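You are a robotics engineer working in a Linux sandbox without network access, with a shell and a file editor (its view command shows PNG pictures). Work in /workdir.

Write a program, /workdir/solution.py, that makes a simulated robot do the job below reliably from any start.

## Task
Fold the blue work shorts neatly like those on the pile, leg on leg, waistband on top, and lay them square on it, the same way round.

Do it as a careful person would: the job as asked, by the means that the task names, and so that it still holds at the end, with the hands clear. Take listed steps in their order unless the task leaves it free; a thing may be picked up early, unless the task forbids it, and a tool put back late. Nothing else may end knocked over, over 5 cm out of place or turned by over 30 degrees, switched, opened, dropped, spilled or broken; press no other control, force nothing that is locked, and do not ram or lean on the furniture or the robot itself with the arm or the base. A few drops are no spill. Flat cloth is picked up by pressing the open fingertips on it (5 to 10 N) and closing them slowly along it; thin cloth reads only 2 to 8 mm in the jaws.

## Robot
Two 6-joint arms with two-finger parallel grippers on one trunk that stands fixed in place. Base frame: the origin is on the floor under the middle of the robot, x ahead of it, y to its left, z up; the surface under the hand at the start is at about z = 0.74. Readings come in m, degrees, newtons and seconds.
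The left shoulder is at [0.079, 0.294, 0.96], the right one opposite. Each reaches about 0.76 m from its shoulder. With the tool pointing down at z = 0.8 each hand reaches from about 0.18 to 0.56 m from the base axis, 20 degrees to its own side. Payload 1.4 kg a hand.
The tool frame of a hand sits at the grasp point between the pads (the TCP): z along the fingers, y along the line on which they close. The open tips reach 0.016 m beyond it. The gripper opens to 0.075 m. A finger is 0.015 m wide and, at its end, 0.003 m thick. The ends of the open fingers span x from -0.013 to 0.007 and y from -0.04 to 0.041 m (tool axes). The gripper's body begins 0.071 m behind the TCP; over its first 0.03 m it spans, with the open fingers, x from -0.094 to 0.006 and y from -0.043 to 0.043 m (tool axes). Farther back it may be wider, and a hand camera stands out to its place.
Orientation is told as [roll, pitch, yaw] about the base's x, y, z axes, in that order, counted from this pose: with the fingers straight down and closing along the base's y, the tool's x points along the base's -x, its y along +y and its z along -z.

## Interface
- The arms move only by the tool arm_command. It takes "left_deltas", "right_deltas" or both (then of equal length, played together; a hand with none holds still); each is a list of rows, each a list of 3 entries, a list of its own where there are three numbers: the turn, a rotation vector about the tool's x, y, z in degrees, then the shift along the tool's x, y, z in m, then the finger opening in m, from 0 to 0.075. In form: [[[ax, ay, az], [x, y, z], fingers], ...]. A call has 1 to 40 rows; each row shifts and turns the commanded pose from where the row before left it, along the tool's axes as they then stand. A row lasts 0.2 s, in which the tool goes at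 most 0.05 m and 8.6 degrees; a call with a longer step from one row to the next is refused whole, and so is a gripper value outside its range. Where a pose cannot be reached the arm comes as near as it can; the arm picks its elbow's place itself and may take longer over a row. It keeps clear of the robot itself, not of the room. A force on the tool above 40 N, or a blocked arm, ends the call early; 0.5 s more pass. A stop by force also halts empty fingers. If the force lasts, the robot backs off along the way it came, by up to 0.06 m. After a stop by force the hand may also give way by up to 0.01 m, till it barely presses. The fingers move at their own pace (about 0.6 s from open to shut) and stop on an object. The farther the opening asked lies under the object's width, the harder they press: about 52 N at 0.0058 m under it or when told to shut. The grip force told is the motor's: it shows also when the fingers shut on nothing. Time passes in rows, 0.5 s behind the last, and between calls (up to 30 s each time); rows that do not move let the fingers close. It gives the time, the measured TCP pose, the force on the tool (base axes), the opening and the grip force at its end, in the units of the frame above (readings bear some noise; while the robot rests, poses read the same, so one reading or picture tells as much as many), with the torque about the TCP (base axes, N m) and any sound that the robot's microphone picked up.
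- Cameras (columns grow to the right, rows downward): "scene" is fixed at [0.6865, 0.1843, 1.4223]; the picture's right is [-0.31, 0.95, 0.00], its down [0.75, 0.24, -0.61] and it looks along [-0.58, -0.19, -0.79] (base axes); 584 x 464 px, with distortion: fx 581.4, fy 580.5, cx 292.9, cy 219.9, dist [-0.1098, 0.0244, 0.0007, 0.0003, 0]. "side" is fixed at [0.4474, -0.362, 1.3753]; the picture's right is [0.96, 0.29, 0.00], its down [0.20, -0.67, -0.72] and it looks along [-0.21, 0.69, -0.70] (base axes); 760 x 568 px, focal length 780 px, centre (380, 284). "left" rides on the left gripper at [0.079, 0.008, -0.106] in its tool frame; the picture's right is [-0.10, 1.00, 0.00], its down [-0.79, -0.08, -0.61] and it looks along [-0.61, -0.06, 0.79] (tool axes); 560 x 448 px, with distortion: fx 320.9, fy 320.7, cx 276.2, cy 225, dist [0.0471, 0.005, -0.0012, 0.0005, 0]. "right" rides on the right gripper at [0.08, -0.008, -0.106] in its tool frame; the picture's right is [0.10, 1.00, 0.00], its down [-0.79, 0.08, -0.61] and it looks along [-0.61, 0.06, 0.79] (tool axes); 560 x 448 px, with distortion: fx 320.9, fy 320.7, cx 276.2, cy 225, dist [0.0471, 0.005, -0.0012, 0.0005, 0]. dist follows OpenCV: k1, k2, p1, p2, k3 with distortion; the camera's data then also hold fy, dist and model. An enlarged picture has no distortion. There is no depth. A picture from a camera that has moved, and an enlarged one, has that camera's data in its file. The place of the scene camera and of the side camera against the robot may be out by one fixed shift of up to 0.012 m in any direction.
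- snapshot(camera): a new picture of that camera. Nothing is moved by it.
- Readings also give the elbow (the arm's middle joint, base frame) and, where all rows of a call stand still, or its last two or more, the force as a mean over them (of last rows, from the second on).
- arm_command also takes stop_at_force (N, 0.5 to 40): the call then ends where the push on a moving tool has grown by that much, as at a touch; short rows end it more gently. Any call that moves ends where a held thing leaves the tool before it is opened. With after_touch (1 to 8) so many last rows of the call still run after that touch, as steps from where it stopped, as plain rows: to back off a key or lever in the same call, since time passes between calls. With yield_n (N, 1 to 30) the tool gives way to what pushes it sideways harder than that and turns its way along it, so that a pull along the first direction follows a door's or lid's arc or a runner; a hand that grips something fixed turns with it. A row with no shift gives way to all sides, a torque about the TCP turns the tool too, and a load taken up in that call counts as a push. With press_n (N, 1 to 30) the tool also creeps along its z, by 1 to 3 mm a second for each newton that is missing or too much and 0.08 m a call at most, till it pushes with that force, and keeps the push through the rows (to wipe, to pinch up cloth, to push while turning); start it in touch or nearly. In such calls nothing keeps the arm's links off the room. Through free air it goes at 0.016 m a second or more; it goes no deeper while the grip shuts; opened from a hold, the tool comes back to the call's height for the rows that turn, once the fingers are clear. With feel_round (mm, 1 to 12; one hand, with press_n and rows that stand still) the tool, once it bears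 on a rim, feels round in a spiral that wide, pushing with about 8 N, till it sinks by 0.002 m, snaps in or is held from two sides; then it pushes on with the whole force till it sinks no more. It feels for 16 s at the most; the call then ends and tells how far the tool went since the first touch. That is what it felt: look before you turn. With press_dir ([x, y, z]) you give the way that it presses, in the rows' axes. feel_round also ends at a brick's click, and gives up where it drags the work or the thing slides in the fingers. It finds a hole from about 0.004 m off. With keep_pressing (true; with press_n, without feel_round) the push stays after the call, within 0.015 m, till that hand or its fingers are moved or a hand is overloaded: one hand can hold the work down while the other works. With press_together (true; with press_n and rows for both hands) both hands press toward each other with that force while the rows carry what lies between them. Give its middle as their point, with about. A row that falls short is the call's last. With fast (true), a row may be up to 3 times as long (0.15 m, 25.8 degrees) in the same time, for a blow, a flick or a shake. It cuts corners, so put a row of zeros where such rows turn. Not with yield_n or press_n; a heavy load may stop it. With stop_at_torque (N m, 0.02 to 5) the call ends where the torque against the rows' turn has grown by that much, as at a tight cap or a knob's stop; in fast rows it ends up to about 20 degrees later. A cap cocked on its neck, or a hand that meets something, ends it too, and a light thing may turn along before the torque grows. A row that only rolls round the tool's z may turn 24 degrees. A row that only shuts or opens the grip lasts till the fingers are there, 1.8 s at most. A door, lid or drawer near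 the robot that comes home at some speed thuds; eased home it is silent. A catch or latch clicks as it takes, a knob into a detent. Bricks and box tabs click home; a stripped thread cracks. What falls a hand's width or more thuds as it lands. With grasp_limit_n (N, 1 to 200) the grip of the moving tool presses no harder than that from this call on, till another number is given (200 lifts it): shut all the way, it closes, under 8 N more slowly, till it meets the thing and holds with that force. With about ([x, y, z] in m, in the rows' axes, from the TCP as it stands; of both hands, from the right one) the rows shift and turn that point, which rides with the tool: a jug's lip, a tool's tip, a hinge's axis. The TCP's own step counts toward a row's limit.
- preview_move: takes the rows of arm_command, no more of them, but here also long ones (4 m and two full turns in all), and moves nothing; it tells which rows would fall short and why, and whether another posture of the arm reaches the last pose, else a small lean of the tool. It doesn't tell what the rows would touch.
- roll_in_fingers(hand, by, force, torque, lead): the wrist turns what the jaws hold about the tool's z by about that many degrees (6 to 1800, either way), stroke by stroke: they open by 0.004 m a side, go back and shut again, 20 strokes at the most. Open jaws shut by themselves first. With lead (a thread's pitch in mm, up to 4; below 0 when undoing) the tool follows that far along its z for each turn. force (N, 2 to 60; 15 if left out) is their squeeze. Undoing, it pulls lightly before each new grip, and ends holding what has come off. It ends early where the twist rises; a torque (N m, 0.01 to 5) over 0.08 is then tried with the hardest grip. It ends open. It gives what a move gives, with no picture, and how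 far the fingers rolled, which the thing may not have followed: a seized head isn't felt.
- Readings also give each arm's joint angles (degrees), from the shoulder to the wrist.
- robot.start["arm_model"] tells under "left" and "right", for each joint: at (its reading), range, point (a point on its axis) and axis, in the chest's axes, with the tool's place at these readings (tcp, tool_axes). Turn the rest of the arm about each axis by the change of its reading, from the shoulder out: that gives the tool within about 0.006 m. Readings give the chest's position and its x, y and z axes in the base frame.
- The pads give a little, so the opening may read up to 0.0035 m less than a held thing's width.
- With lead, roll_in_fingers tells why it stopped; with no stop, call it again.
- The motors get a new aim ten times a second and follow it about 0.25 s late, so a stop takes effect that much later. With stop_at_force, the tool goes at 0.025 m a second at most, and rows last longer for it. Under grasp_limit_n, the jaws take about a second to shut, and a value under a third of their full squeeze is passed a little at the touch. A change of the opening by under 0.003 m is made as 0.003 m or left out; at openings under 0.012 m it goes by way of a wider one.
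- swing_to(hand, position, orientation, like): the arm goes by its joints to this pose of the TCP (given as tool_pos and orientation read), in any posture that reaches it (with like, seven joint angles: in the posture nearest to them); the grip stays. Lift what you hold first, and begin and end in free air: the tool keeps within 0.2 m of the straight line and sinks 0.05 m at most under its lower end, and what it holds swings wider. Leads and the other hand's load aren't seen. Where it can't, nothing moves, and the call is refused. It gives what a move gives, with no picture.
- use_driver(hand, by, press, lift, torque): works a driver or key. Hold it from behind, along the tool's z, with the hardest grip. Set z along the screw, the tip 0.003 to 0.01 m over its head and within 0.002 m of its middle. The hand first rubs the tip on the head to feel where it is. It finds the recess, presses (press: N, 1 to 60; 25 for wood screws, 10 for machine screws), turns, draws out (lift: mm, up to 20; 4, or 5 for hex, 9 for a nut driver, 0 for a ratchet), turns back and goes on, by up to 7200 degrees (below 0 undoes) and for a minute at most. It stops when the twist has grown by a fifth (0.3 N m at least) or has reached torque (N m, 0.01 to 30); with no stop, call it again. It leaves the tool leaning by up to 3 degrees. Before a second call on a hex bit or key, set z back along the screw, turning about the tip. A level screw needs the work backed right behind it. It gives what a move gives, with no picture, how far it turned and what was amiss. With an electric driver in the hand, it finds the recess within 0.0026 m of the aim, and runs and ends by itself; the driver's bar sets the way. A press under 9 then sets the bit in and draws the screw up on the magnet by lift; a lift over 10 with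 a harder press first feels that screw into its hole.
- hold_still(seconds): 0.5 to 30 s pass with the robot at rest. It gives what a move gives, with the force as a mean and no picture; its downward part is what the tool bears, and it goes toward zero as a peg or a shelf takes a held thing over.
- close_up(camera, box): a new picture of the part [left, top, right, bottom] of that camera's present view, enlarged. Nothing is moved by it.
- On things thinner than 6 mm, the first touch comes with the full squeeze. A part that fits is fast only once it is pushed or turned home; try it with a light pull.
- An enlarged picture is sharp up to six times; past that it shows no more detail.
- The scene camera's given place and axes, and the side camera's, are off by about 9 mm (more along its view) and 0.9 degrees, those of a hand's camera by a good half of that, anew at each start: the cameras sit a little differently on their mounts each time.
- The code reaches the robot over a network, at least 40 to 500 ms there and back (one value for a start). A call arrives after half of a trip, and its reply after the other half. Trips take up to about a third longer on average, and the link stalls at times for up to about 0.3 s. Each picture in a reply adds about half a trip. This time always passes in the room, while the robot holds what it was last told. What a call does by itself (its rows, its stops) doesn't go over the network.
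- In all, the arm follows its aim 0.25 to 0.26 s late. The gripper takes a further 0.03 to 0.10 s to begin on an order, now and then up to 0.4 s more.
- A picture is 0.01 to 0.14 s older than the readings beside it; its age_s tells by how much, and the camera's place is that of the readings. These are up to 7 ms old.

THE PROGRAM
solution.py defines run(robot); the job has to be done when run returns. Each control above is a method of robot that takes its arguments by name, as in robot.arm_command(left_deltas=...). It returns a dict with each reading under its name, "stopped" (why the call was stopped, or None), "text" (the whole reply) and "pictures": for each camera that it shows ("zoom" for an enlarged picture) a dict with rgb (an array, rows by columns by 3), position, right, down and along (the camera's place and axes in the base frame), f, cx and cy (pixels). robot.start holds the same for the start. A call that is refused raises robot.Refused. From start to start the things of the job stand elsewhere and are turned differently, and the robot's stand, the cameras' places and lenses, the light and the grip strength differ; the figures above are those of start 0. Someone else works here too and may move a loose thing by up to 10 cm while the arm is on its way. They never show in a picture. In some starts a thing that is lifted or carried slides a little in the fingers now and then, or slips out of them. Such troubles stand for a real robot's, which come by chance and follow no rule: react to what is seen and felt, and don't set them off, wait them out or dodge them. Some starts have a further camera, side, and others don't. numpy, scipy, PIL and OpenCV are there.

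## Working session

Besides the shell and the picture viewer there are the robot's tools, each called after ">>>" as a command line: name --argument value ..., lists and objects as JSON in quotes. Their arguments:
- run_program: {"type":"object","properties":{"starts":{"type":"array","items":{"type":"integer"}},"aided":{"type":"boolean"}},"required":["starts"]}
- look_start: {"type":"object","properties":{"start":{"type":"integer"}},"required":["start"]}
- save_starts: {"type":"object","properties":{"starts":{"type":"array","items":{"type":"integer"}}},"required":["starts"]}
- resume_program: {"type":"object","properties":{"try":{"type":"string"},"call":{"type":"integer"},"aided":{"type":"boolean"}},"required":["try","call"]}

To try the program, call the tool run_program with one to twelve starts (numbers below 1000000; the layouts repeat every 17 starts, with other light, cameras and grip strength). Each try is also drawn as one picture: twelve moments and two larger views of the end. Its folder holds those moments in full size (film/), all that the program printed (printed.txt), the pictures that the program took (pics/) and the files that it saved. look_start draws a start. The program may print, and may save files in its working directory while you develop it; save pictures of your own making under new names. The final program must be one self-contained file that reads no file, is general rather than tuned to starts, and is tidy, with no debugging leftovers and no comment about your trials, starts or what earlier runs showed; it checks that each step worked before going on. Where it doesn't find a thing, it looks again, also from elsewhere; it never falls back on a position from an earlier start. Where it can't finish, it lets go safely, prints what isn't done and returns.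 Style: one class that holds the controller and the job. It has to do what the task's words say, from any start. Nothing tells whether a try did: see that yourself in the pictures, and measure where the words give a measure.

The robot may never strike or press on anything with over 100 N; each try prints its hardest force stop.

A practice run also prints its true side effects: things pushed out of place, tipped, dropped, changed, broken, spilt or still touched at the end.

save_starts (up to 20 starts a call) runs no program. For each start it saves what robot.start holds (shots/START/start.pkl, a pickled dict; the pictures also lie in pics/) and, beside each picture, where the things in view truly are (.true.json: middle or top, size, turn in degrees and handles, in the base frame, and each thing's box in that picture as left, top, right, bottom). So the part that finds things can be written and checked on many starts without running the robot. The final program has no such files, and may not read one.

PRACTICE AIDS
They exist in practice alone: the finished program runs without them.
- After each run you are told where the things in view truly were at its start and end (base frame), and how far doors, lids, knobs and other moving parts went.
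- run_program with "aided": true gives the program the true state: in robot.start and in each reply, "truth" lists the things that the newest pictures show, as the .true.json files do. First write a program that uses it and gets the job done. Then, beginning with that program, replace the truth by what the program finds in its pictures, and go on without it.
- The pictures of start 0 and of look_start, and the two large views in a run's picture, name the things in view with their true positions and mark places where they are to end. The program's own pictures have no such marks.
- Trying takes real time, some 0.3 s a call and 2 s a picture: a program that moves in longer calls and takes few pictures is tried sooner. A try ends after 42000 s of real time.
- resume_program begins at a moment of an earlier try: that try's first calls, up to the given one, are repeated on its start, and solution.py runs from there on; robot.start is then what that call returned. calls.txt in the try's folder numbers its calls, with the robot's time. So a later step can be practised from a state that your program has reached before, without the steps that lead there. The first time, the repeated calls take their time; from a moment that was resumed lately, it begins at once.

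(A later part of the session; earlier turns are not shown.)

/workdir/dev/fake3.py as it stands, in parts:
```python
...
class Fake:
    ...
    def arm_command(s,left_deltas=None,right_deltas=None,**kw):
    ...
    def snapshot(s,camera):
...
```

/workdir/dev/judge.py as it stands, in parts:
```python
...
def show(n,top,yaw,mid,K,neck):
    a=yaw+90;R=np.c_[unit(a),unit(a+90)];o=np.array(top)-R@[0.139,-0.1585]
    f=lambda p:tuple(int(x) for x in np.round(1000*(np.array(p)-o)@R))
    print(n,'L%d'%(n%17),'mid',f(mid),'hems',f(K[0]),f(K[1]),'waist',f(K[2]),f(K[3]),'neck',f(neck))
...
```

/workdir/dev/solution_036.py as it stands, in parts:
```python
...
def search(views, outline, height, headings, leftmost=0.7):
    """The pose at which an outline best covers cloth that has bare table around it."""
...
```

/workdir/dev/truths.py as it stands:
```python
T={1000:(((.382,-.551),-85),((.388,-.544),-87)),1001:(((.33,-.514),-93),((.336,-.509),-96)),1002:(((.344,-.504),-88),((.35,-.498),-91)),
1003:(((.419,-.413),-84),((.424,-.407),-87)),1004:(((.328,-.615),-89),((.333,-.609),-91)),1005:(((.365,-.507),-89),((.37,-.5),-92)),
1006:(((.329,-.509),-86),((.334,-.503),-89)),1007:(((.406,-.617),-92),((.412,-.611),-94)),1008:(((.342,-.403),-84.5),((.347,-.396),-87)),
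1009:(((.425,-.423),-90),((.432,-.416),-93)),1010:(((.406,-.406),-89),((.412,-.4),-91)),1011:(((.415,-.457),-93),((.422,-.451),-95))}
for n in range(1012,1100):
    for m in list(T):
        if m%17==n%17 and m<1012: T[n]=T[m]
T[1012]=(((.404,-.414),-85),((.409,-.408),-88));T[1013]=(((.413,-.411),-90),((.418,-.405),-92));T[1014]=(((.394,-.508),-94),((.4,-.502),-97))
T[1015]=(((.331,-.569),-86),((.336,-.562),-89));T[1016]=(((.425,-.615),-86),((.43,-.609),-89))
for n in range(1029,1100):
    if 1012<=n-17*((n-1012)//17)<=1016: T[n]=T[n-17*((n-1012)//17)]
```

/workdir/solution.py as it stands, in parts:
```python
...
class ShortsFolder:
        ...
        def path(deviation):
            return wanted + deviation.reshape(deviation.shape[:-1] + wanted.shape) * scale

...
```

>>> run_program --starts '[1048,1049,1050,1051,1052,1053,1054,1055,1056,1057,1058,1060]'

```text
start 1048: the program ran to its end; ended at 235 s after 144 calls; force stops 0; side effects: none; picture: runs/036_start1048/film.png
truly, at the start (base frame, m): blue work shorts middle [0.433, -0.01, 0.743], its own corners (two of the hem, then the upper outer ends) [[0.195, 0.307, 0.746], [0.195, -0.327, 0.746], [0.675, -0.208, 0.747], [0.674, 0.185, 0.751]], the middle of its top edge [0.675, -0.01, 0.742], 100% lying open; yellow duster middle [0.342, 0.458, 0.756], its own corners [[0.371, 0.43, 0.743], [0.343, 0.324, 0.741], [0.268, 0.476, 0.766], [0.403, 0.557, 0.741]], 28% lying open; folded blue shorts middle [0.394, -0.508, 0.764], turned -94.0 degrees; folded blue shorts middle [0.4, -0.502, 0.748], turned -97.0 degrees
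truly, at the end (base frame, m): blue work shorts middle [0.38, -0.484, 0.781], its own corners (two of the hem, then the upper outer ends) [[0.4, -0.672, 0.777], [0.455, -0.662, 0.767], [0.528, -0.56, 0.781], [0.523, -0.536, 0.8]], the middle of its top edge [0.54, -0.366, 0.776], 32% lying open; folded blue shorts middle [0.393, -0.508, 0.764], turned -94.0 degrees; folded blue shorts middle [0.4, -0.502, 0.748], turned -97.0 degrees; yellow duster middle [0.342, 0.458, 0.756], its own corners [[0.371, 0.43, 0.743], [0.343, 0.324, 0.741], [0.268, 0.476, 0.766], [0.403, 0.557, 0.741]], 28% lying open

start 1049: the program ran to its end; ended at 235 s after 156 calls; force stops 0; side effects: none; picture: runs/036_start1049/film.png
truly, at the start (base frame, m): blue work shorts middle [0.433, -0.06, 0.743], its own corners (two of the hem, then the upper outer ends) [[0.195, 0.257, 0.746], [0.195, -0.377, 0.746], [0.675, -0.258, 0.747], [0.674, 0.135, 0.751]], the middle of its top edge [0.675, -0.06, 0.742], 100% lying open; yellow duster middle [0.342, 0.408, 0.756], its own corners [[0.371, 0.38, 0.743], [0.343, 0.274, 0.741], [0.268, 0.426, 0.766], [0.403, 0.507, 0.741]], 28% lying open
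truly, at the end (base frame, m): blue work shorts middle [0.319, -0.542, 0.781], its own corners (two of the hem, then the upper outer ends) [[0.376, -0.697, 0.773], [0.375, -0.708, 0.773], [0.474, -0.605, 0.777], [0.459, -0.576, 0.805]], the middle of its top edge [0.465, -0.407, 0.778], 32% lying open; folded blue shorts middle [0.331, -0.569, 0.764], turned -86.0 degrees; yellow duster middle [0.342, 0.408, 0.756], its own corners [[0.371, 0.38, 0.743], [0.343, 0.274, 0.741], [0.268, 0.426, 0.766], [0.403, 0.507, 0.741]], 28% lying open; folded blue shorts middle [0.336, -0.563, 0.748], turned -89.0 degrees

start 1050: the program ran to its end; ended at 228 s after 156 calls; force stops 0; side effects: none; picture: runs/036_start1050/film.png
truly, at the start (base frame, m): blue work shorts middle [0.483, -0.11, 0.743], its own corners (two of the hem, then the upper outer ends) [[0.245, 0.207, 0.746], [0.245, -0.427, 0.746], [0.725, -0.308, 0.747], [0.724, 0.085, 0.751]], the middle of its top edge [0.725, -0.11, 0.742], 100% lying open; yellow duster middle [0.392, 0.358, 0.756], its own corners [[0.421, 0.33, 0.743], [0.393, 0.224, 0.741], [0.318, 0.376, 0.766], [0.453, 0.457, 0.741]], 28% lying open
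truly, at the end (base frame, m): blue work shorts middle [0.414, -0.588, 0.781], its own corners (two of the hem, then the upper outer ends) [[0.49, -0.719, 0.778], [0.499, -0.769, 0.768], [0.569, -0.638, 0.775], [0.55, -0.622, 0.803]], the middle of its top edge [0.548, -0.443, 0.783], 32% lying open; yellow duster middle [0.392, 0.358, 0.756], its own corners [[0.421, 0.33, 0.743], [0.393, 0.224, 0.741], [0.318, 0.376, 0.766], [0.453, 0.457, 0.741]], 28% lying open; folded blue shorts middle [0.425, -0.615, 0.764], turned -86.0 degrees; folded blue shorts middle [0.43, -0.609, 0.748], turned -89.0 degrees; black caddy middle [0.435, 0.66, 0.753], turned 0.0 degrees

start 1051: the program ran to its end; ended at 217 s after 147 calls; force stops 0; side effects: none; picture: runs/036_start1051/film.png
truly, at the start (base frame, m): blue work shorts middle [0.433, -0.06, 0.743], its own corners (two of the hem, then the upper outer ends) [[0.195, 0.257, 0.746], [0.195, -0.377, 0.746], [0.675, -0.258, 0.747], [0.674, 0.135, 0.751]], the middle of its top edge [0.675, -0.06, 0.742], 100% lying open; folded blue shorts middle [0.383, -0.551, 0.764], turned -85.0 degrees; folded blue shorts middle [0.387, -0.544, 0.748], turned -87.0 degrees; yellow duster middle [0.342, 0.408, 0.756], its own corners [[0.371, 0.38, 0.743], [0.343, 0.274, 0.741], [0.267, 0.426, 0.766], [0.403, 0.507, 0.741]], 28% lying open
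truly, at the end (base frame, m): blue work shorts middle [0.369, -0.523, 0.781], its own corners (two of the hem, then the upper outer ends) [[0.426, -0.665, 0.773], [0.454, -0.679, 0.773], [0.528, -0.568, 0.778], [0.514, -0.559, 0.798]], the middle of its top edge [0.504, -0.375, 0.782], 31% lying open; folded blue shorts middle [0.382, -0.551, 0.764], turned -85.0 degrees; yellow duster middle [0.342, 0.408, 0.756], its own corners [[0.371, 0.38, 0.743], [0.343, 0.274, 0.741], [0.267, 0.426, 0.766], [0.403, 0.507, 0.741]], 28% lying open; folded blue shorts middle [0.388, -0.544, 0.748], turned -87.0 degrees; red sealant bottle middle [0.203, 0.594, 0.775], turned 22.0 degrees; purple threadlocker bottle middle [0.203, 0.652, 0.775], turned 22.0 degrees; black caddy middle [0.385, 0.71, 0.753], turned 0.0 degrees

start 1052: the program ran to its end; ended at 198 s after 144 calls; force stops 0; side effects: none; picture: runs/036_start1052/film.png
truly, at the start (base frame, m): blue work shorts middle [0.433, -0.01, 0.743], its own corners (two of the hem, then the upper outer ends) [[0.195, 0.307, 0.746], [0.195, -0.327, 0.746], [0.675, -0.208, 0.747], [0.674, 0.185, 0.751]], the middle of its top edge [0.675, -0.01, 0.742], 100% lying open; folded blue shorts middle [0.33, -0.514, 0.764], turned -93.0 degrees; folded blue shorts middle [0.336, -0.509, 0.748], turned -96.0 degrees; yellow duster middle [0.342, 0.458, 0.756], its own corners [[0.371, 0.43, 0.743], [0.343, 0.324, 0.741], [0.268, 0.476, 0.766], [0.403, 0.557, 0.741]], 28% lying open
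truly, at the end (base frame, m): blue work shorts middle [0.322, -0.495, 0.781], its own corners (two of the hem, then the upper outer ends) [[0.335, -0.659, 0.773], [0.388, -0.681, 0.769], [0.476, -0.557, 0.779], [0.461, -0.548, 0.8]], the middle of its top edge [0.48, -0.367, 0.784], 32% lying open; folded blue shorts middle [0.33, -0.514, 0.764], turned -93.0 degrees; folded blue shorts middle [0.336, -0.509, 0.748], turned -96.0 degrees; yellow duster middle [0.342, 0.458, 0.756], its own corners [[0.371, 0.43, 0.743], [0.343, 0.324, 0.741], [0.268, 0.476, 0.766], [0.403, 0.557, 0.741]], 28% lying open; red sealant bottle middle [0.203, 0.644, 0.775], turned 22.0 degrees

start 1053: the program ran to its end; ended at 215 s after 155 calls; force stops 0; side effects: none; picture: runs/036_start1053/film.png
truly, at the start (base frame, m): blue work shorts middle [0.433, -0.01, 0.743], its own corners (two of the hem, then the upper outer ends) [[0.195, 0.307, 0.746], [0.195, -0.327, 0.746], [0.675, -0.208, 0.747], [0.674, 0.185, 0.751]], the middle of its top edge [0.675, -0.01, 0.742], 100% lying open; yellow duster middle [0.342, 0.458, 0.756], its own corners [[0.371, 0.43, 0.743], [0.343, 0.324, 0.741], [0.268, 0.476, 0.766], [0.403, 0.557, 0.741]], 28% lying open; folded blue shorts middle [0.345, -0.505, 0.764], turned -88.0 degrees; folded blue shorts middle [0.35, -0.498, 0.748], turned -91.0 degrees
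truly, at the end (base frame, m): blue work shorts middle [0.323, -0.486, 0.781], its own corners (two of the hem, then the upper outer ends) [[0.331, -0.648, 0.774], [0.4, -0.663, 0.773], [0.487, -0.536, 0.779], [0.471, -0.535, 0.803]], the middle of its top edge [0.478, -0.349, 0.787], 33% lying open; folded blue shorts middle [0.345, -0.504, 0.764], turned -88.0 degrees; folded blue shorts middle [0.35, -0.498, 0.748], turned -91.0 degrees; yellow duster middle [0.342, 0.458, 0.756], its own corners [[0.371, 0.43, 0.743], [0.343, 0.324, 0.741], [0.268, 0.476, 0.766], [0.403, 0.557, 0.741]], 28% lying open; red sealant bottle middle [0.203, 0.644, 0.775], turned 22.0 degrees

start 1054: the program ran to its end; ended at 241 s after 155 calls; force stops 1, the hardest at 40 N; side effects: none; picture: runs/036_start1054/film.png
truly, at the start (base frame, m): blue work shorts middle [0.433, 0.09, 0.743], its own corners (two of the hem, then the upper outer ends) [[0.195, 0.407, 0.746], [0.195, -0.227, 0.746], [0.675, -0.108, 0.747], [0.674, 0.285, 0.751]], the middle of its top edge [0.675, 0.09, 0.742], 100% lying open; folded blue shorts middle [0.419, -0.413, 0.764], turned -84.0 degrees; yellow duster middle [0.342, 0.558, 0.756], its own corners [[0.371, 0.53, 0.743], [0.343, 0.424, 0.741], [0.268, 0.576, 0.766], [0.403, 0.657, 0.741]], 28% lying open; folded blue shorts middle [0.424, -0.407, 0.748], turned -87.0 degrees
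truly, at the end (base frame, m): blue work shorts middle [0.41, -0.388, 0.781], its own corners (two of the hem, then the upper outer ends) [[0.455, -0.543, 0.773], [0.511, -0.554, 0.766], [0.568, -0.447, 0.777], [0.558, -0.421, 0.798]], the middle of its top edge [0.55, -0.25, 0.777], 32% lying open; folded blue shorts middle [0.419, -0.414, 0.764], turned -84.0 degrees; folded blue shorts middle [0.424, -0.407, 0.748], turned -86.0 degrees; yellow duster middle [0.342, 0.558, 0.756], its own corners [[0.371, 0.53, 0.743], [0.343, 0.424, 0.741], [0.268, 0.576, 0.766], [0.403, 0.657, 0.741]], 28% lying open
Not done, from this step on: folding them across and laying them square on the pile (an arm was stopped on its way).

start 1055: the program ran to its end; ended at 268 s after 156 calls; force stops 0; side effects: none; picture: runs/036_start1055/film.png
truly, at the start (base frame, m): blue work shorts middle [0.433, -0.11, 0.743], its own corners (two of the hem, then the upper outer ends) [[0.195, 0.207, 0.746], [0.195, -0.427, 0.746], [0.675, -0.308, 0.747], [0.674, 0.085, 0.751]], the middle of its top edge [0.675, -0.11, 0.742], 100% lying open; yellow duster middle [0.342, 0.358, 0.756], its own corners [[0.371, 0.33, 0.743], [0.343, 0.224, 0.741], [0.268, 0.376, 0.766], [0.403, 0.457, 0.741]], 28% lying open; folded blue shorts middle [0.328, -0.615, 0.764], turned -89.0 degrees; folded blue shorts middle [0.333, -0.609, 0.748], turned -91.0 degrees
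truly, at the end (base frame, m): blue work shorts middle [0.31, -0.581, 0.781], its own corners (two of the hem, then the upper outer ends) [[0.374, -0.734, 0.773], [0.405, -0.753, 0.771], [0.468, -0.639, 0.777], [0.45, -0.628, 0.803]], the middle of its top edge [0.456, -0.447, 0.788], 31% lying open; folded blue shorts middle [0.328, -0.615, 0.764], turned -89.0 degrees; yellow duster middle [0.342, 0.358, 0.756], its own corners [[0.371, 0.33, 0.743], [0.343, 0.224, 0.741], [0.268, 0.376, 0.766], [0.403, 0.457, 0.741]], 28% lying open; folded blue shorts middle [0.333, -0.609, 0.748], turned -91.0 degrees; red sealant bottle middle [0.203, 0.544, 0.775], turned 22.0 degrees; black caddy middle [0.385, 0.66, 0.753], turned 0.0 degrees; purple threadlocker bottle middle [0.203, 0.602, 0.775], turned 22.0 degrees; yellow oil bottle middle [0.203, 0.66, 0.779], turned 22.0 degrees

start 1056: the program ran to its end; ended at 218 s after 153 calls; force stops 0; side effects: none; picture: runs/036_start1056/film.png
truly, at the start (base frame, m): blue work shorts middle [0.433, -0.01, 0.743], its own corners (two of the hem, then the upper outer ends) [[0.195, 0.307, 0.746], [0.195, -0.327, 0.746], [0.675, -0.208, 0.747], [0.674, 0.185, 0.751]], the middle of its top edge [0.675, -0.01, 0.742], 100% lying open; yellow duster middle [0.342, 0.458, 0.756], its own corners [[0.371, 0.43, 0.743], [0.343, 0.324, 0.741], [0.268, 0.476, 0.766], [0.403, 0.557, 0.741]], 28% lying open; folded blue shorts middle [0.365, -0.507, 0.764], turned -89.0 degrees; folded blue shorts middle [0.37, -0.5, 0.748], turned -92.0 degrees
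truly, at the end (base frame, m): blue work shorts middle [0.352, -0.484, 0.781], its own corners (two of the hem, then the upper outer ends) [[0.396, -0.658, 0.773], [0.444, -0.649, 0.768], [0.512, -0.536, 0.78], [0.493, -0.532, 0.805]], the middle of its top edge [0.502, -0.35, 0.787], 32% lying open; folded blue shorts middle [0.365, -0.507, 0.764], turned -89.0 degrees; folded blue shorts middle [0.37, -0.5, 0.748], turned -92.0 degrees; yellow duster middle [0.342, 0.458, 0.756], its own corners [[0.371, 0.43, 0.743], [0.343, 0.324, 0.741], [0.268, 0.476, 0.766], [0.403, 0.557, 0.741]], 28% lying open

start 1057: the program ran to its end; ended at 240 s after 145 calls; force stops 0; side effects: none; picture: runs/036_start1057/film.png
truly, at the start (base frame, m): blue work shorts middle [0.433, -0.01, 0.743], its own corners (two of the hem, then the upper outer ends) [[0.195, 0.307, 0.746], [0.195, -0.327, 0.746], [0.675, -0.208, 0.747], [0.674, 0.185, 0.751]], the middle of its top edge [0.675, -0.01, 0.742], 100% lying open; yellow duster middle [0.342, 0.458, 0.756], its own corners [[0.371, 0.43, 0.743], [0.343, 0.324, 0.741], [0.268, 0.476, 0.766], [0.403, 0.557, 0.741]], 28% lying open; folded blue shorts middle [0.329, -0.509, 0.764], turned -86.0 degrees; folded blue shorts middle [0.334, -0.503, 0.748], turned -89.0 degrees
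truly, at the end (base frame, m): blue work shorts middle [0.314, -0.485, 0.781], its own corners (two of the hem, then the upper outer ends) [[0.369, -0.65, 0.774], [0.401, -0.672, 0.77], [0.473, -0.536, 0.777], [0.459, -0.524, 0.801]], the middle of its top edge [0.455, -0.341, 0.78], 32% lying open; folded blue shorts middle [0.329, -0.509, 0.764], turned -86.0 degrees; folded blue shorts middle [0.334, -0.503, 0.748], turned -89.0 degrees; yellow duster middle [0.342, 0.458, 0.756], its own corners [[0.371, 0.43, 0.743], [0.343, 0.324, 0.741], [0.268, 0.476, 0.766], [0.403, 0.557, 0.741]], 28% lying open

start 1058: the program ran to its end; ended at 292 s after 155 calls; force stops 0; side effects: none; picture: runs/036_start1058/film.png
truly, at the start (base frame, m): blue work shorts middle [0.433, -0.11, 0.743], its own corners (two of the hem, then the upper outer ends) [[0.195, 0.207, 0.746], [0.195, -0.427, 0.746], [0.675, -0.308, 0.747], [0.674, 0.085, 0.751]], the middle of its top edge [0.675, -0.11, 0.742], 100% lying open; yellow duster middle [0.342, 0.358, 0.756], its own corners [[0.371, 0.33, 0.743], [0.343, 0.224, 0.741], [0.267, 0.376, 0.766], [0.403, 0.457, 0.741]], 28% lying open; folded blue shorts middle [0.406, -0.617, 0.764], turned -92.0 degrees; folded blue shorts middle [0.412, -0.611, 0.748], turned -94.0 degrees
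truly, at the end (base frame, m): blue work shorts middle [0.399, -0.596, 0.782], its own corners (two of the hem, then the upper outer ends) [[0.434, -0.729, 0.773], [0.462, -0.787, 0.765], [0.547, -0.663, 0.775], [0.531, -0.656, 0.804]], the middle of its top edge [0.551, -0.475, 0.788], 31% lying open; folded blue shorts middle [0.406, -0.617, 0.764], turned -92.0 degrees; yellow duster middle [0.342, 0.358, 0.756], its own corners [[0.371, 0.33, 0.743], [0.343, 0.224, 0.741], [0.267, 0.376, 0.766], [0.403, 0.457, 0.741]], 28% lying open; folded blue shorts middle [0.411, -0.611, 0.748], turned -94.0 degrees

start 1060: the program ran to its end; ended at 301 s after 167 calls; force stops 0; side effects: none; picture: runs/036_start1060/film.png
truly, at the start (base frame, m): blue work shorts middle [0.533, 0.09, 0.743], its own corners (two of the hem, then the upper outer ends) [[0.295, 0.407, 0.746], [0.295, -0.227, 0.746], [0.775, -0.108, 0.747], [0.774, 0.285, 0.751]], the middle of its top edge [0.775, 0.09, 0.742], 100% lying open; yellow duster middle [0.442, 0.558, 0.756], its own corners [[0.471, 0.53, 0.743], [0.443, 0.424, 0.741], [0.367, 0.576, 0.766], [0.503, 0.657, 0.741]], 28% lying open; folded blue shorts middle [0.426, -0.422, 0.764], turned -90.0 degrees; folded blue shorts middle [0.432, -0.416, 0.748], turned -93.0 degrees
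truly, at the end (base frame, m): blue work shorts middle [0.417, -0.411, 0.781], its own corners (two of the hem, then the upper outer ends) [[0.461, -0.596, 0.764], [0.502, -0.583, 0.763], [0.573, -0.446, 0.774], [0.561, -0.469, 0.799]], the middle of its top edge [0.562, -0.277, 0.795], 33% lying open; folded blue shorts middle [0.426, -0.422, 0.764], turned -90.0 degrees; folded blue shorts middle [0.432, -0.416, 0.748], turned -93.0 degrees; yellow duster middle [0.442, 0.558, 0.756], its own corners [[0.471, 0.53, 0.743], [0.443, 0.424, 0.741], [0.367, 0.576, 0.766], [0.503, 0.657, 0.741]], 28% lying open
```

```bash
cd /workdir; md5sum solution.py; ls runs/036_start1054; tail -22 runs/036_start1054/calls.txt | cut -c1-330; cat > tmp/j36.py <<'E'
import sys;sys.path.insert(0,'/workdir/dev')
from judge import show
from truths import T
D={1048:((.38,-.484),[(.4,-.672),(.455,-.662),(.528,-.56),(.523,-.536)],(.54,-.366)),
1049:((.319,-.542),[(.376,-.697),(.375,-.708),(.474,-.605),(.459,-.576)],(.465,-.407)),
1050:((.414,-.588),[(.49,-.719),(.499,-.769),(.569,-.638),(.55,-.622)],(.548,-.443)),
1051:((.369,-.523),[(.426,-.665),(.454,-.679),(.528,-.568),(.514,-.559)],(.504,-.375)),
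1052:((.322,-.495),[(.335,-.659),(.388,-.681),(.476,-.557),(.461,-.548)],(.48,-.367)),
1053:((.323,-.486),[(.331,-.648),(.4,-.663),(.487,-.536),(.471,-.535)],(.478,-.349)),
1054:((.41,-.388),[(.455,-.543),(.511,-.554),(.568,-.447),(.558,-.421)],(.55,-.25)),
1055:((.31,-.581),[(.374,-.734),(.405,-.753),(.468,-.639),(.45,-.628)],(.456,-.447)),
1056:((.352,-.484),[(.396,-.658),(.444,-.649),(.512,-.536),(.493,-.532)],(.502,-.35)),
1057:((.314,-.485),[(.369,-.65),(.401,-.672),(.473,-.536),(.459,-.524)],(.455,-.341)),
1058:((.399,-.596),[(.434,-.729),(.462,-.787),(.547,-.663),(.531,-.656)],(.551,-.475)),
1060:((.417,-.411),[(.461,-.596),(.502,-.583),(.573,-.446),(.561,-.469)],(.562,-.277))}
for n,(mid,K,neck) in D.items(): show(n,*T[n][0],mid,K,neck)
E
python3 tmp/j36.py; OMP_NUM_THREADS=1 python3 dev/endpic.py 036 1048,1049,1050,1051,1052,1053,1055,1056,1057,1058,1060
```

```text
744091e7d8626dbe7124510888a43ad1  solution.py
calls.txt
film
film.png
pics
printed.txt
solution.py
134 190.7 s arm_command
135 192.1 s arm_command
136 193.6 s arm_command
137 202.2 s arm_command
138 206.7 s arm_command
139 207.0 s snapshot
140 207.4 s snapshot
141 207.9 s snapshot
142 208.3 s snapshot
143 211.6 s arm_command
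144 216.5 s arm_command
145 217.7 s arm_command
146 218.9 s arm_command
147 222.9 s arm_command
148 227.1 s arm_command
149 228.3 s arm_command
150 229.9 s arm_command
151 231.4 s arm_command
152 232.7 s arm_command
153 233.9 s arm_command
154 235.4 s arm_command
155 241.0 s arm_command
1048 L11 mid (123, -136) hems (156, -322) (211, -308) waist (276, -201) (270, -177) neck (275, -7)
1049 L12 mid (129, -131) hems (175, -289) (173, -300) waist (279, -204) (266, -174) neck (284, -6)
1050 L13 mid (130, -131) hems (197, -267) (202, -317) waist (281, -191) (263, -174) neck (274, 5)
1051 L14 mid (128, -129) hems (173, -276) (200, -292) waist (283, -188) (270, -178) neck (276, 6)
1052 L15 mid (130, -140) hems (152, -303) (206, -322) waist (287, -194) (272, -186) neck (281, -4)
1053 L16 mid (119, -140) hems (121, -302) (189, -319) waist (281, -195) (265, -194) neck (278, -8)
1054 L0 mid (133, -133) hems (161, -292) (216, -308) waist (284, -208) (276, -181) neck (286, -10)
1055 L1 mid (122, -124) hems (183, -278) (214, -298) waist (279, -185) (261, -174) neck (270, 7)
1056 L2 mid (126, -135) hems (167, -310) (216, -302) waist (285, -190) (267, -186) neck (279, -4)
1057 L3 mid (126, -134) hems (169, -302) (199, -326) waist (281, -195) (268, -183) neck (276, 0)
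1058 L4 mid (131, -138) hems (171, -269) (201, -326) waist (282, -200) (265, -193) neck (279, -12)
1060 L6 mid (131, -147) hems (175, -332) (216, -318) waist (287, -182) (275, -204) neck (276, -13)
036_start1048 calib 0.7mm n=245 beyond far,left,near,right [11. 11. 10.  9.]
036_start1049 calib 0.6mm n=290 beyond far,left,near,right [ 19.  13.   4. -12.]
036_start1050 calib 0.7mm n=281 beyond far,left,near,right [ 12.  15.   0. -10.]
036_start1051 calib 0.5mm n=261 beyond far,left,near,right [12. 13.  4.  6.]
036_start1052 calib 0.5mm n=247 beyond far,left,near,right [15. 11.  5.  2.]
036_start1053 calib 0.5mm n=261 beyond far,left,near,right [16. 11. 18. 10.]
036_start1055 calib 0.7mm n=287 beyond far,left,near,right [  5.  14.  11. -10.]
036_start1056 calib 0.7mm n=268 beyond far,left,near,right [15. 12.  7.  6.]
036_start1057 calib 0.6mm n=261 beyond far,left,near,right [13. 13.  5.  5.]
036_start1058 calib 0.5mm n=283 beyond far,left,near,right [19. 13. -1. -4.]
036_start1060 calib 0.7mm n=245 beyond far,left,near,right [12. 11.  5. -7.]
```

View /workdir/runs/036_start1054/film.png

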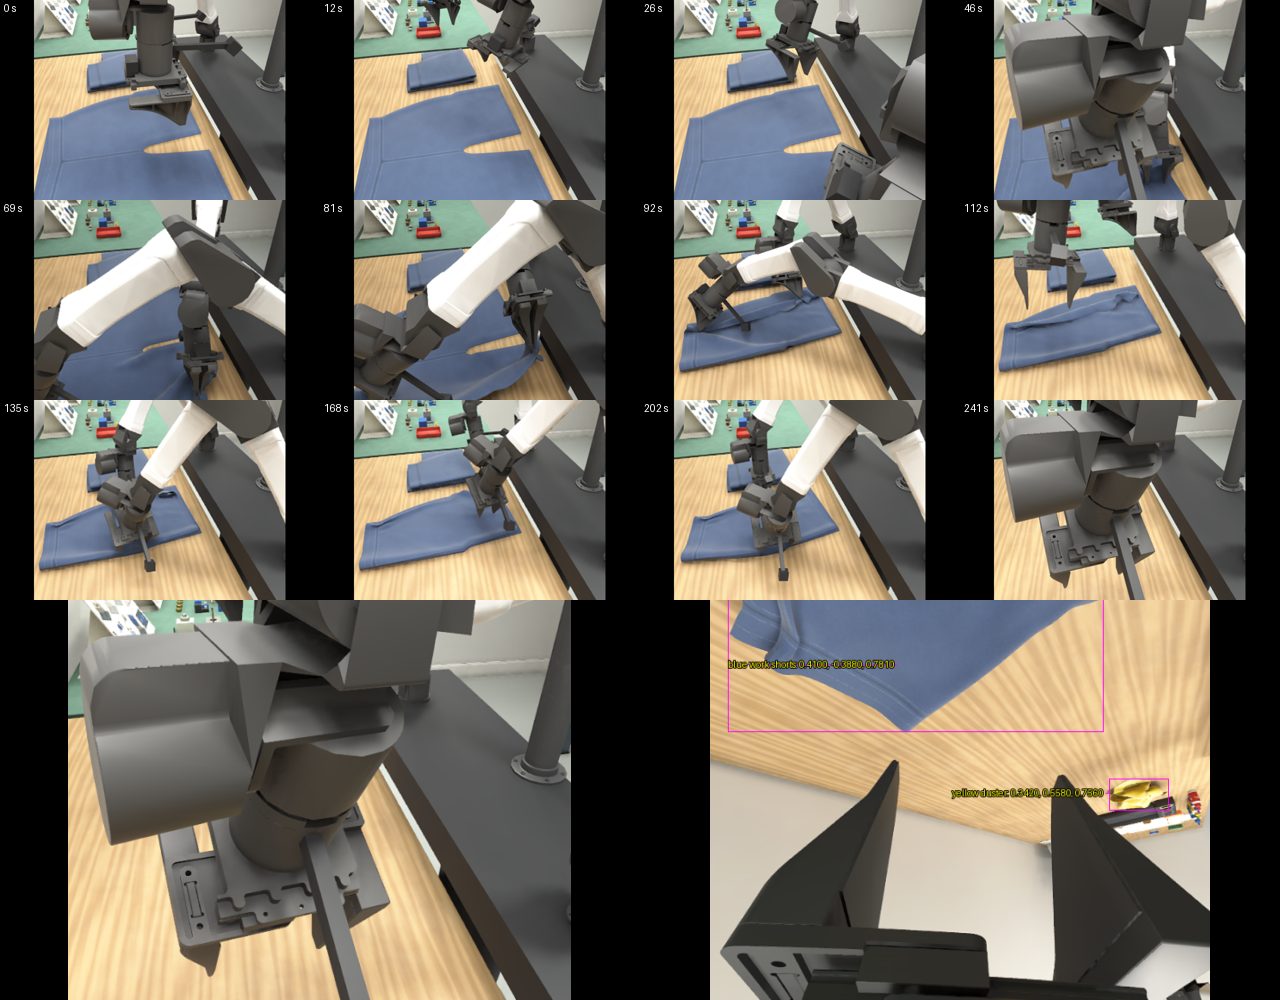

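```bash
cd /workdir; grep -E "^#" runs/035_start246/log.txt | grep -A14 "make_good<fold_onto\|fold_onto_pile<run" | tail -26 | cut -c1-190 | sed 's/  */ /g'; cat > tmp/lg.py <<'E'
import re,glob,numpy as np
f=lambda s:np.array(s.replace(',',' ').split(),float)
R=[]
for d in sorted(glob.glob('runs/0[23]*_start*/log.txt')):
    t=open(d).read()
    for l in t.split('\n'):
        if l.startswith('#'):
            for h,p,a,F,w in re.findall(r'\| (\w) \[(.*?)\] \[(.*?)\] F\[(.*?)\] w([\d.]+)',l):
                R.append((np.linalg.norm(f(F)),d[5:18],l.split()[1],h,f(p)[2],f(F),w))
import collections
G=collections.defaultdict(list)
for r in R:
    if int(r[1][:3])>=26: G[r[2]+' '+r[3]].append(r)
for k,v in sorted(G.items(),key=lambda kv:-max(r[0] for r in kv[1]))[:14]:
    x=np.array([r[0] for r in v]);m=max(v,key=lambda r:r[0]);print(k.ljust(36),len(v),'med %.0f p95 %.0f max %.0f'%(np.median(x),np.percentile(x,95),x.max()),m[1],m[4],m[5])
E
python3 tmp/lg.py
```

```text
#164 fold_onto_pile<run t=220 w=4755 | l [0.419 0.05 0.871] [-80. 3. 44.] F[ 1. -0. -1.] w0.0087 | r [ 0.456 -0.189 0.875] [-81. 21. 5.] F[ 1. 1. -3.] w0.0076 
#165 fold_onto_pile<run t=225 w=4868 | l [ 0.571 -0.255 1.042] [-63. 6. 85.] F[-5. 6. -1.] w0.0084 | r [ 0.627 -0.459 1.132] [-73. 46. 37.] F[-5. 2. -5.] w0.0076 
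#166 make_good<fold_onto_pile t=226 w=4892 | l [ 0.573 -0.255 1.046] [-63. 6. 87.] F[ 1. -2. -0.] w0.0084 | r [ 0.635 -0.462 1.131] [-73. 47. 38.] F[-2. 2. -2.] w0.0076 
#167 fold_onto_pile<run t=230 w=4982 | l [ 0.43 -0.308 0.896] [-70. 21. 71.] F[ 2. -2. 1.] w0.0084 | r [ 0.499 -0.51 0.979] [-74. 44. 29.] F[ 6. -2. -0.] w0.0076 
#168 fold_onto_pile<run t=234 w=5170 | l [ 0.326 -0.327 0.797] [-93. 39. 44.] F[0. 4. 2.] w0.0087 | r [ 0.306 -0.561 0.794] [-95. 56. 5.] F[0. 0. 3.] w0.0076 
#169 make_good<fold_onto_pile t=235 w=5205 | l [ 0.322 -0.325 0.794] [-93. 38. 44.] F[ 4. -6. -1.] w0.0087 | r [ 0.299 -0.555 0.792] [-94. 55. 5.] F[ 2. -1. 0.] w0.0076 
#170 let_go<fold_onto_pile t=236 w=5246 | l [ 0.324 -0.329 0.802] [-92. 40. 45.] F[ 2. -3. 2.] w0.0596 
#171 rise<_r t=238 w=5278 | l [ 0.319 -0.325 0.854] [-95. 37. 41.] F[-1. 1. -3.] w0.0599 
#172 let_go<fold_onto_pile t=239 w=5319 | r [ 0.3 -0.554 0.795] [-95. 55. 4.] F[-0. 2. 3.] w0.0602 
#173 rise<_r t=241 w=5353 | r [ 0.3 -0.552 0.859] [-95. 54. 4.] F[-1. -0. -3.] w0.0602 
#174 fold_onto_pile<run t=246 w=5368 | l [0.434 0.372 0.999] [-78. 8. 24.] F[-4. -2. -3.] w0.0750 
#175 pat<fold_onto_pile t=249 w=5377 | r [ 0.3 -0.555 0.825] [-94. 0. 0.] F[-1. -0. 1.] w0.0146 
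#176 touch<pat t=251 w=5393 | r [ 0.299 -0.556 0.792] [-94. -0. 0.] F[-2. 2. 1.] w0.0146 
#177 touch<pat t=252 w=5417 | r [ 0.299 -0.555 0.785] [-94. 0. 0.] F[-0. 0. 3.] w0.0146 
#178 touch<pat t=253 w=5440 | r [ 0.299 -0.555 0.782] [-94. -0. -0.] F[-1. -0. 7.] w0.0148 
#179 touch<pat t=254 w=5461 | r [ 0.299 -0.555 0.781] [-94. -0. -0.] F[-0. 0. 7.] w0.0148 
#180 rise<_r t=256 w=5478 | r [ 0.299 -0.556 0.854] [-95. -0. -0.] F[ 1. 0. -2.] w0.0146 
#181 pat<fold_onto_pile t=258 w=5482 | r [ 0.306 -0.33 0.828] [-93. -0. -0.] F[-0. -1. 1.] w0.0146 
#182 touch<pat t=260 w=5491 | r [ 0.309 -0.327 0.792] [-94. 0. 0.] F[-1. 1. 2.] w0.0146 
#183 touch<pat t=261 w=5507 | r [ 0.309 -0.327 0.787] [-94. 0. 0.] F[-0. -0. 3.] w0.0146 
#184 touch<pat t=262 w=5523 | r [ 0.31 -0.327 0.782] [-94. 0. 0.] F[-2. -1. 4.] w0.0146 
#185 touch<pat t=263 w=5542 | r [ 0.309 -0.327 0.78 ] [-94. 0. 0.] F[0. 0. 8.] w0.0146 
#186 rise<_r t=265 w=5557 | r [ 0.311 -0.326 0.857] [-94. 0. 0.] F[ 0. -0. -3.] w0.0146 
#187 look_at_pile<square_up t=268 w=5561 | r [ 0.409 -0.357 0.998] [-102. 6. -17.] F[-4. 2. -2.] w0.0750 
fold_onto_pile<run l                 240 med 5 p95 10 max 16 026_start244/ 1.044 [ 11. -12.  -2.]
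lay_over<fold_leg_on_leg l           74 med 8 p95 12 max 16 034_start221/ 0.756 [-14.   6.   4.]
fold_leg_on_leg<run l                168 med 5 p95 12 max 15 026_start238/ 0.759 [-13.   6.   5.]
touch<take r                         146 med 10 p95 13 max 15 033_start250/ 0.756 [-1.  1. 15.]
gather<take l                        72 med 10 p95 12 max 15 030_start222/ 0.742 [-9.  6. 10.]
touch<take l                         220 med 8 p95 12 max 14 030_start244/ 0.747 [-11.   0.   9.]
gather<take r                        72 med 11 p95 13 max 14 034_start241/ 0.756 [-5. -9.  9.]
touch<smooth_edge l                  371 med 8 p95 12 max 13 028_start221/ 0.746 [-1.  3. 13.]
make_good<fold_onto_pile r           108 med 4 p95 10 max 13 026_start200/ 1.141 [-11.   3.  -7.]
draw_level<fold_leg_on_leg l         15 med 7 p95 13 max 13 033_start222/ 0.756 [-12.   5.   3.]
rise<_r l                            49 med 3 p95 11 max 13 035_start222/ 0.827 [11. -7. -2.]
rise<let_go l                        96 med 5 p95 12 max 13 033_start253/ 0.828 [12. -5. -2.]
fold_onto_pile<run r                 192 med 4 p95 9 max 13 026_start244/ 1.108 [-9.  5. -8.]
make_good<fold_onto_pile l           108 med 7 p95 12 max 13 030_start244/ 1.064 [  8. -10.  -2.]
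```

View /workdir/tmp/a.png

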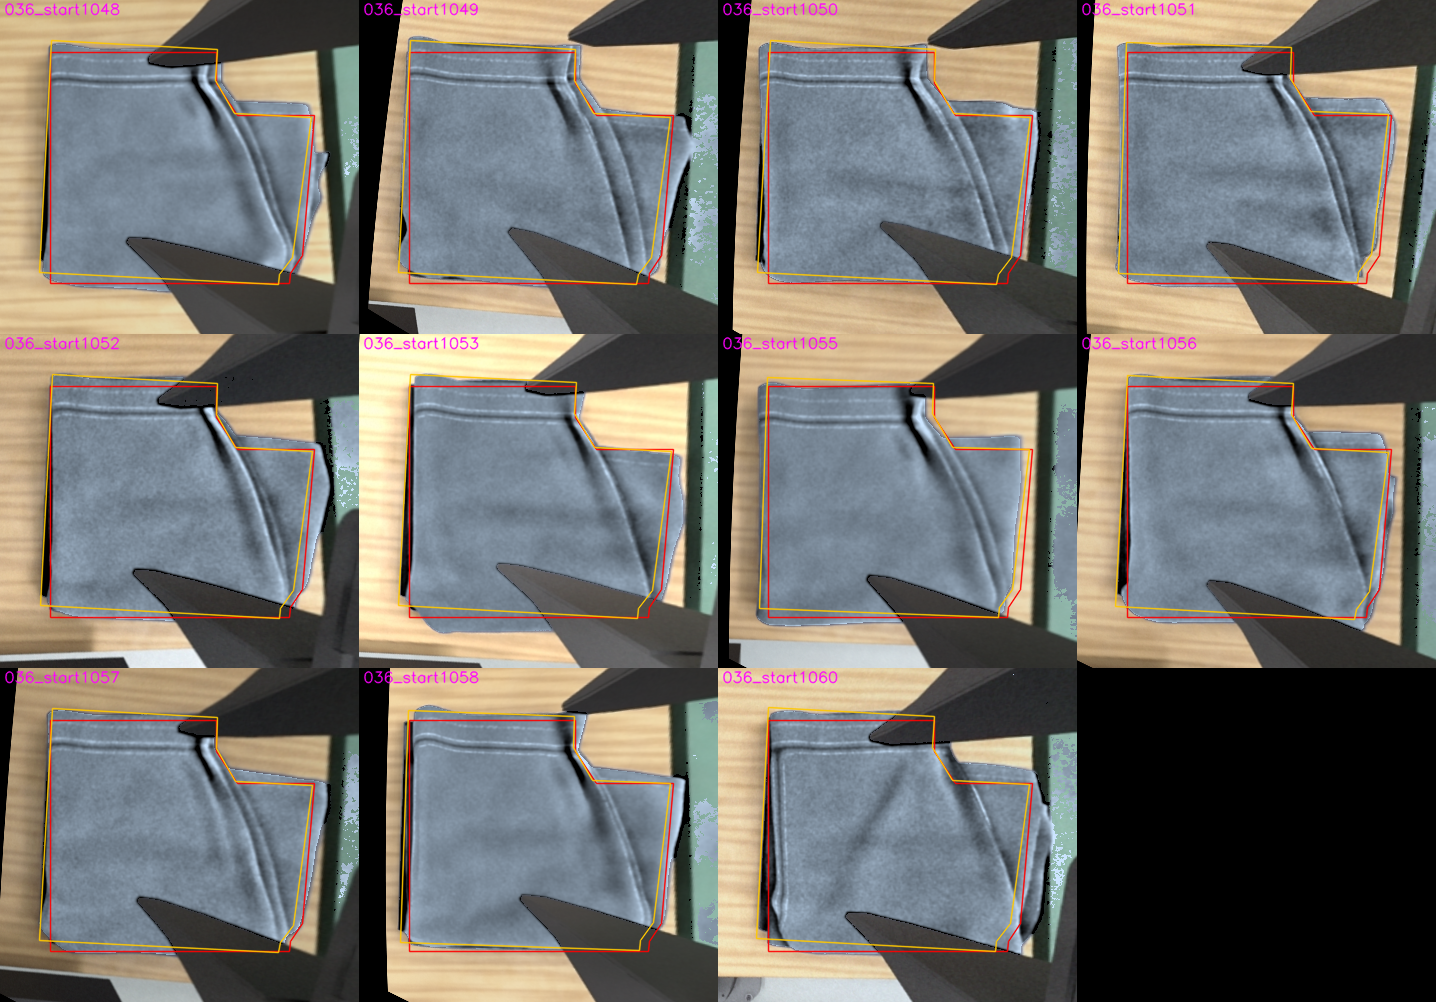

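```bash
cd /workdir; for n in 1054 1056 1057 1052; do awk '{printf "%s%.1f ", ($3=="s" && $4=="snapshot")?"s":"", $2-p; p=$2}' runs/036_start$n/calls.txt | tr ' ' '\n' | tail -32 | tr '\n' ' '; echo; done; cat > solution.py <<'E'
def run(robot):
    print(robot.start["text"])
    still = lambda w: [[[0, 0, 0], [0, 0, 0], w]] * 2
    for name in ("right", "side", "scene"):
        if name != "side":
            robot.snapshot(camera=name)
    if robot.start["right_grip_width"] < 0.02:
        print(robot.arm_command(right_deltas=still(0.06))["text"])
    robot.snapshot(camera="right")
E
```

```text
s0.4 s0.5 3.4 s0.2 s0.5 s0.4 s0.4 1.7 1.4 1.4 1.4 1.4 1.5 8.6 4.5 s0.3 s0.4 s0.5 s0.4 3.3 4.9 1.2 1.2 4.0 4.2 1.2 1.6 1.5 1.3 1.2 1.5 5.6 
1.2 1.2 1.2 8.2 8.2 s0.1 s0.1 s0.2 s0.1 2.7 4.6 1.0 4.0 4.4 1.0 1.4 1.5 1.5 1.2 5.1 3.9 1.2 1.2 1.2 1.3 2.7 1.2 1.2 1.2 1.3 2.6 s0.1 
1.4 8.4 4.2 s0.3 s0.4 s0.5 s0.4 3.4 4.8 1.2 4.0 4.2 1.2 1.3 1.6 1.6 1.6 1.5 5.2 4.0 1.4 1.4 1.4 1.4 1.5 3.2 1.4 1.5 1.4 1.6 2.8 s0.3 
1.2 1.2 1.1 3.6 9.0 s0.0 s0.1 s0.1 s0.1 2.8 4.6 0.9 3.8 4.4 1.0 1.3 1.3 1.4 1.2 4.9 3.7 1.2 1.2 1.2 1.2 2.8 1.2 1.1 1.2 1.3 2.7 s0.0 
```

>>> resume_program --try "036_start1054" --call 151

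```text
start 1054: the program ran to its end; ended at 234 s after 4 calls; force stops 0; side effects: shorts pile is still touched; picture: runs/037_start1054/film.png
truly, at the start (base frame, m): blue work shorts middle [0.433, 0.09, 0.743], its own corners (two of the hem, then the upper outer ends) [[0.195, 0.407, 0.746], [0.195, -0.227, 0.746], [0.675, -0.108, 0.747], [0.674, 0.285, 0.751]], the middle of its top edge [0.675, 0.09, 0.742], 100% lying open; folded blue shorts middle [0.419, -0.413, 0.764], turned -84.0 degrees; yellow duster middle [0.342, 0.558, 0.756], its own corners [[0.371, 0.53, 0.743], [0.343, 0.424, 0.741], [0.268, 0.576, 0.766], [0.403, 0.657, 0.741]], 28% lying open; folded blue shorts middle [0.424, -0.407, 0.748], turned -87.0 degrees
truly, at the end (base frame, m): blue work shorts middle [0.41, -0.388, 0.781], its own corners (two of the hem, then the upper outer ends) [[0.455, -0.543, 0.772], [0.511, -0.554, 0.765], [0.568, -0.447, 0.776], [0.558, -0.421, 0.797]], the middle of its top edge [0.55, -0.25, 0.776], 31% lying open; folded blue shorts middle [0.419, -0.414, 0.763], turned -84.0 degrees; folded blue shorts middle [0.424, -0.407, 0.748], turned -86.0 degrees; red scrap tray middle [0.45, -0.835, 0.754], turned -90.0 degrees
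time_s: 231.4
left_tool_pos: [0.2942, -0.2794, 0.8668]
left_orientation: [46.4, -35.0, -115.6]
left_wrist_force: [0.6, -1.7, -2.9]
left_moment: [-0.09, -0.02, 0.03]
left_grip_width: 0.0597
left_gripper_force: 0.1
left_joint angles: [74.5, 51.3, 0.0, 74.8, 0.1, 106.6, -34.2]
left_elbow: [0.1199, 0.082, 1.125]
right_tool_pos: [0.3046, -0.5296, 0.8068]
right_orientation: [51.4, -1.1, -91.3]
right_wrist_force: [1.8, -1.4, -0.5]
right_moment: [-0.03, 0.03, -0.01]
right_grip_width: 0.0068
right_gripper_force: 15.8
right_joint angles: [-67.1, 25.9, 0.0, 139.0, -12.9, 44.9, 35.5]
right_elbow: [0.1131, -0.4248, 1.1973]
left joints allow a turn about the tool's z of: [80.0, -150.0]
chest position: [-0.0001, 0.0, 0.9599]
chest axes: [[1.0, 0.0, 0.0], [0.0, 1.0, 0.0], [0.0, 0.0, 1.0]]
time_s: 233.9
left_tool_pos: [0.2941, -0.2795, 0.8674]
left_orientation: [46.4, -35.0, -115.7]
left_wrist_force: [0.5, -1.1, -1.4]
left_mean force: [0.56, -0.75, -2.39]
left_moment: [-0.03, -0.03, 0.03]
left_grip_width: 0.0597
left_gripper_force: 0.0
left_joint angles: [74.6, 51.2, 0.0, 74.7, 0.2, 106.6, -34.2]
left_elbow: [0.1199, 0.082, 1.125]
right_tool_pos: [0.3054, -0.5294, 0.8093]
right_orientation: [52.1, -1.1, -91.2]
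right_wrist_force: [0.1, -0.5, -0.3]
right_mean force: [0.48, -0.88, 0.02]
right_moment: [-0.02, -0.03, 0.03]
right_grip_width: 0.0605
right_gripper_force: 0.0
right_joint angles: [-67.1, 25.6, 0.0, 139.2, -13.2, 44.3, 35.7]
right_elbow: [0.112, -0.4238, 1.1981]
right joints allow a turn about the tool's z of: [80.0, -160.0]
chest position: [-0.0001, 0.0, 0.9599]
chest axes: [[1.0, 0.0, 0.0], [0.0, 1.0, 0.0], [0.0, 0.0, 1.0]]
```

```bash
cd /workdir; cp solution.py dev/probe1.py; cp dev/solution_036.py solution.py; md5sum solution.py; ls runs | tail -3; cat > tmp/rel.py <<'E'
import re,glob,numpy as np
f=lambda s:np.array(s.replace(',',' ').split(),float)
for h in 'lr':
  R=[]
  for d in sorted(glob.glob('runs/02[6-9]_start*/log.txt')+glob.glob('runs/035_start*/log.txt')):
    L=[l for l in open(d).read().split('\n') if l.startswith('#') and '| %s ['%h in l]
    for a,b in zip(L,L[1:]):
        if 'let_go<fold_onto' in b:
            g=lambda l:re.search(r'\| %s \[(.*?)\] \[(.*?)\] F\[(.*?)\] w([\d.]+)'%h,l).groups()
            A,B=g(a),g(b);R.append([f(A[0])[2],f(A[1])[1],f(A[1])[2],1000*(f(B[0])[2]-f(A[0])[2]),f(B[2])[2]])
  R=np.array(R);print(h,len(R),'z roll lean rise Fz: mean',R.mean(0).round(3),'sd',R.std(0).round(3),'min',R.min(0),'max',R.max(0))
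E
python3 tmp/rel.py
```

```text
744091e7d8626dbe7124510888a43ad1  solution.py
036_start1058
036_start1060
037_start1054
l 37 z roll lean rise Fz: mean [ 0.796 24.514 54.243 -2.135  0.838] sd [4.0000e-03 1.2946e+01 7.1180e+00 5.5170e+00 1.8960e+00] min [  0.788   4.     44.    -14.     -2.   ] max [ 0.803 45.    67.     9.     5.   ]
r 36 z roll lean rise Fz: mean [ 0.793 49.861  5.528  3.278  2.222] sd [1.000e-03 2.540e+00 1.040e+00 2.317e+00 1.858e+00] min [ 0.791 43.     3.    -2.    -1.   ] max [ 0.796 55.     7.     7.     6.   ]
```

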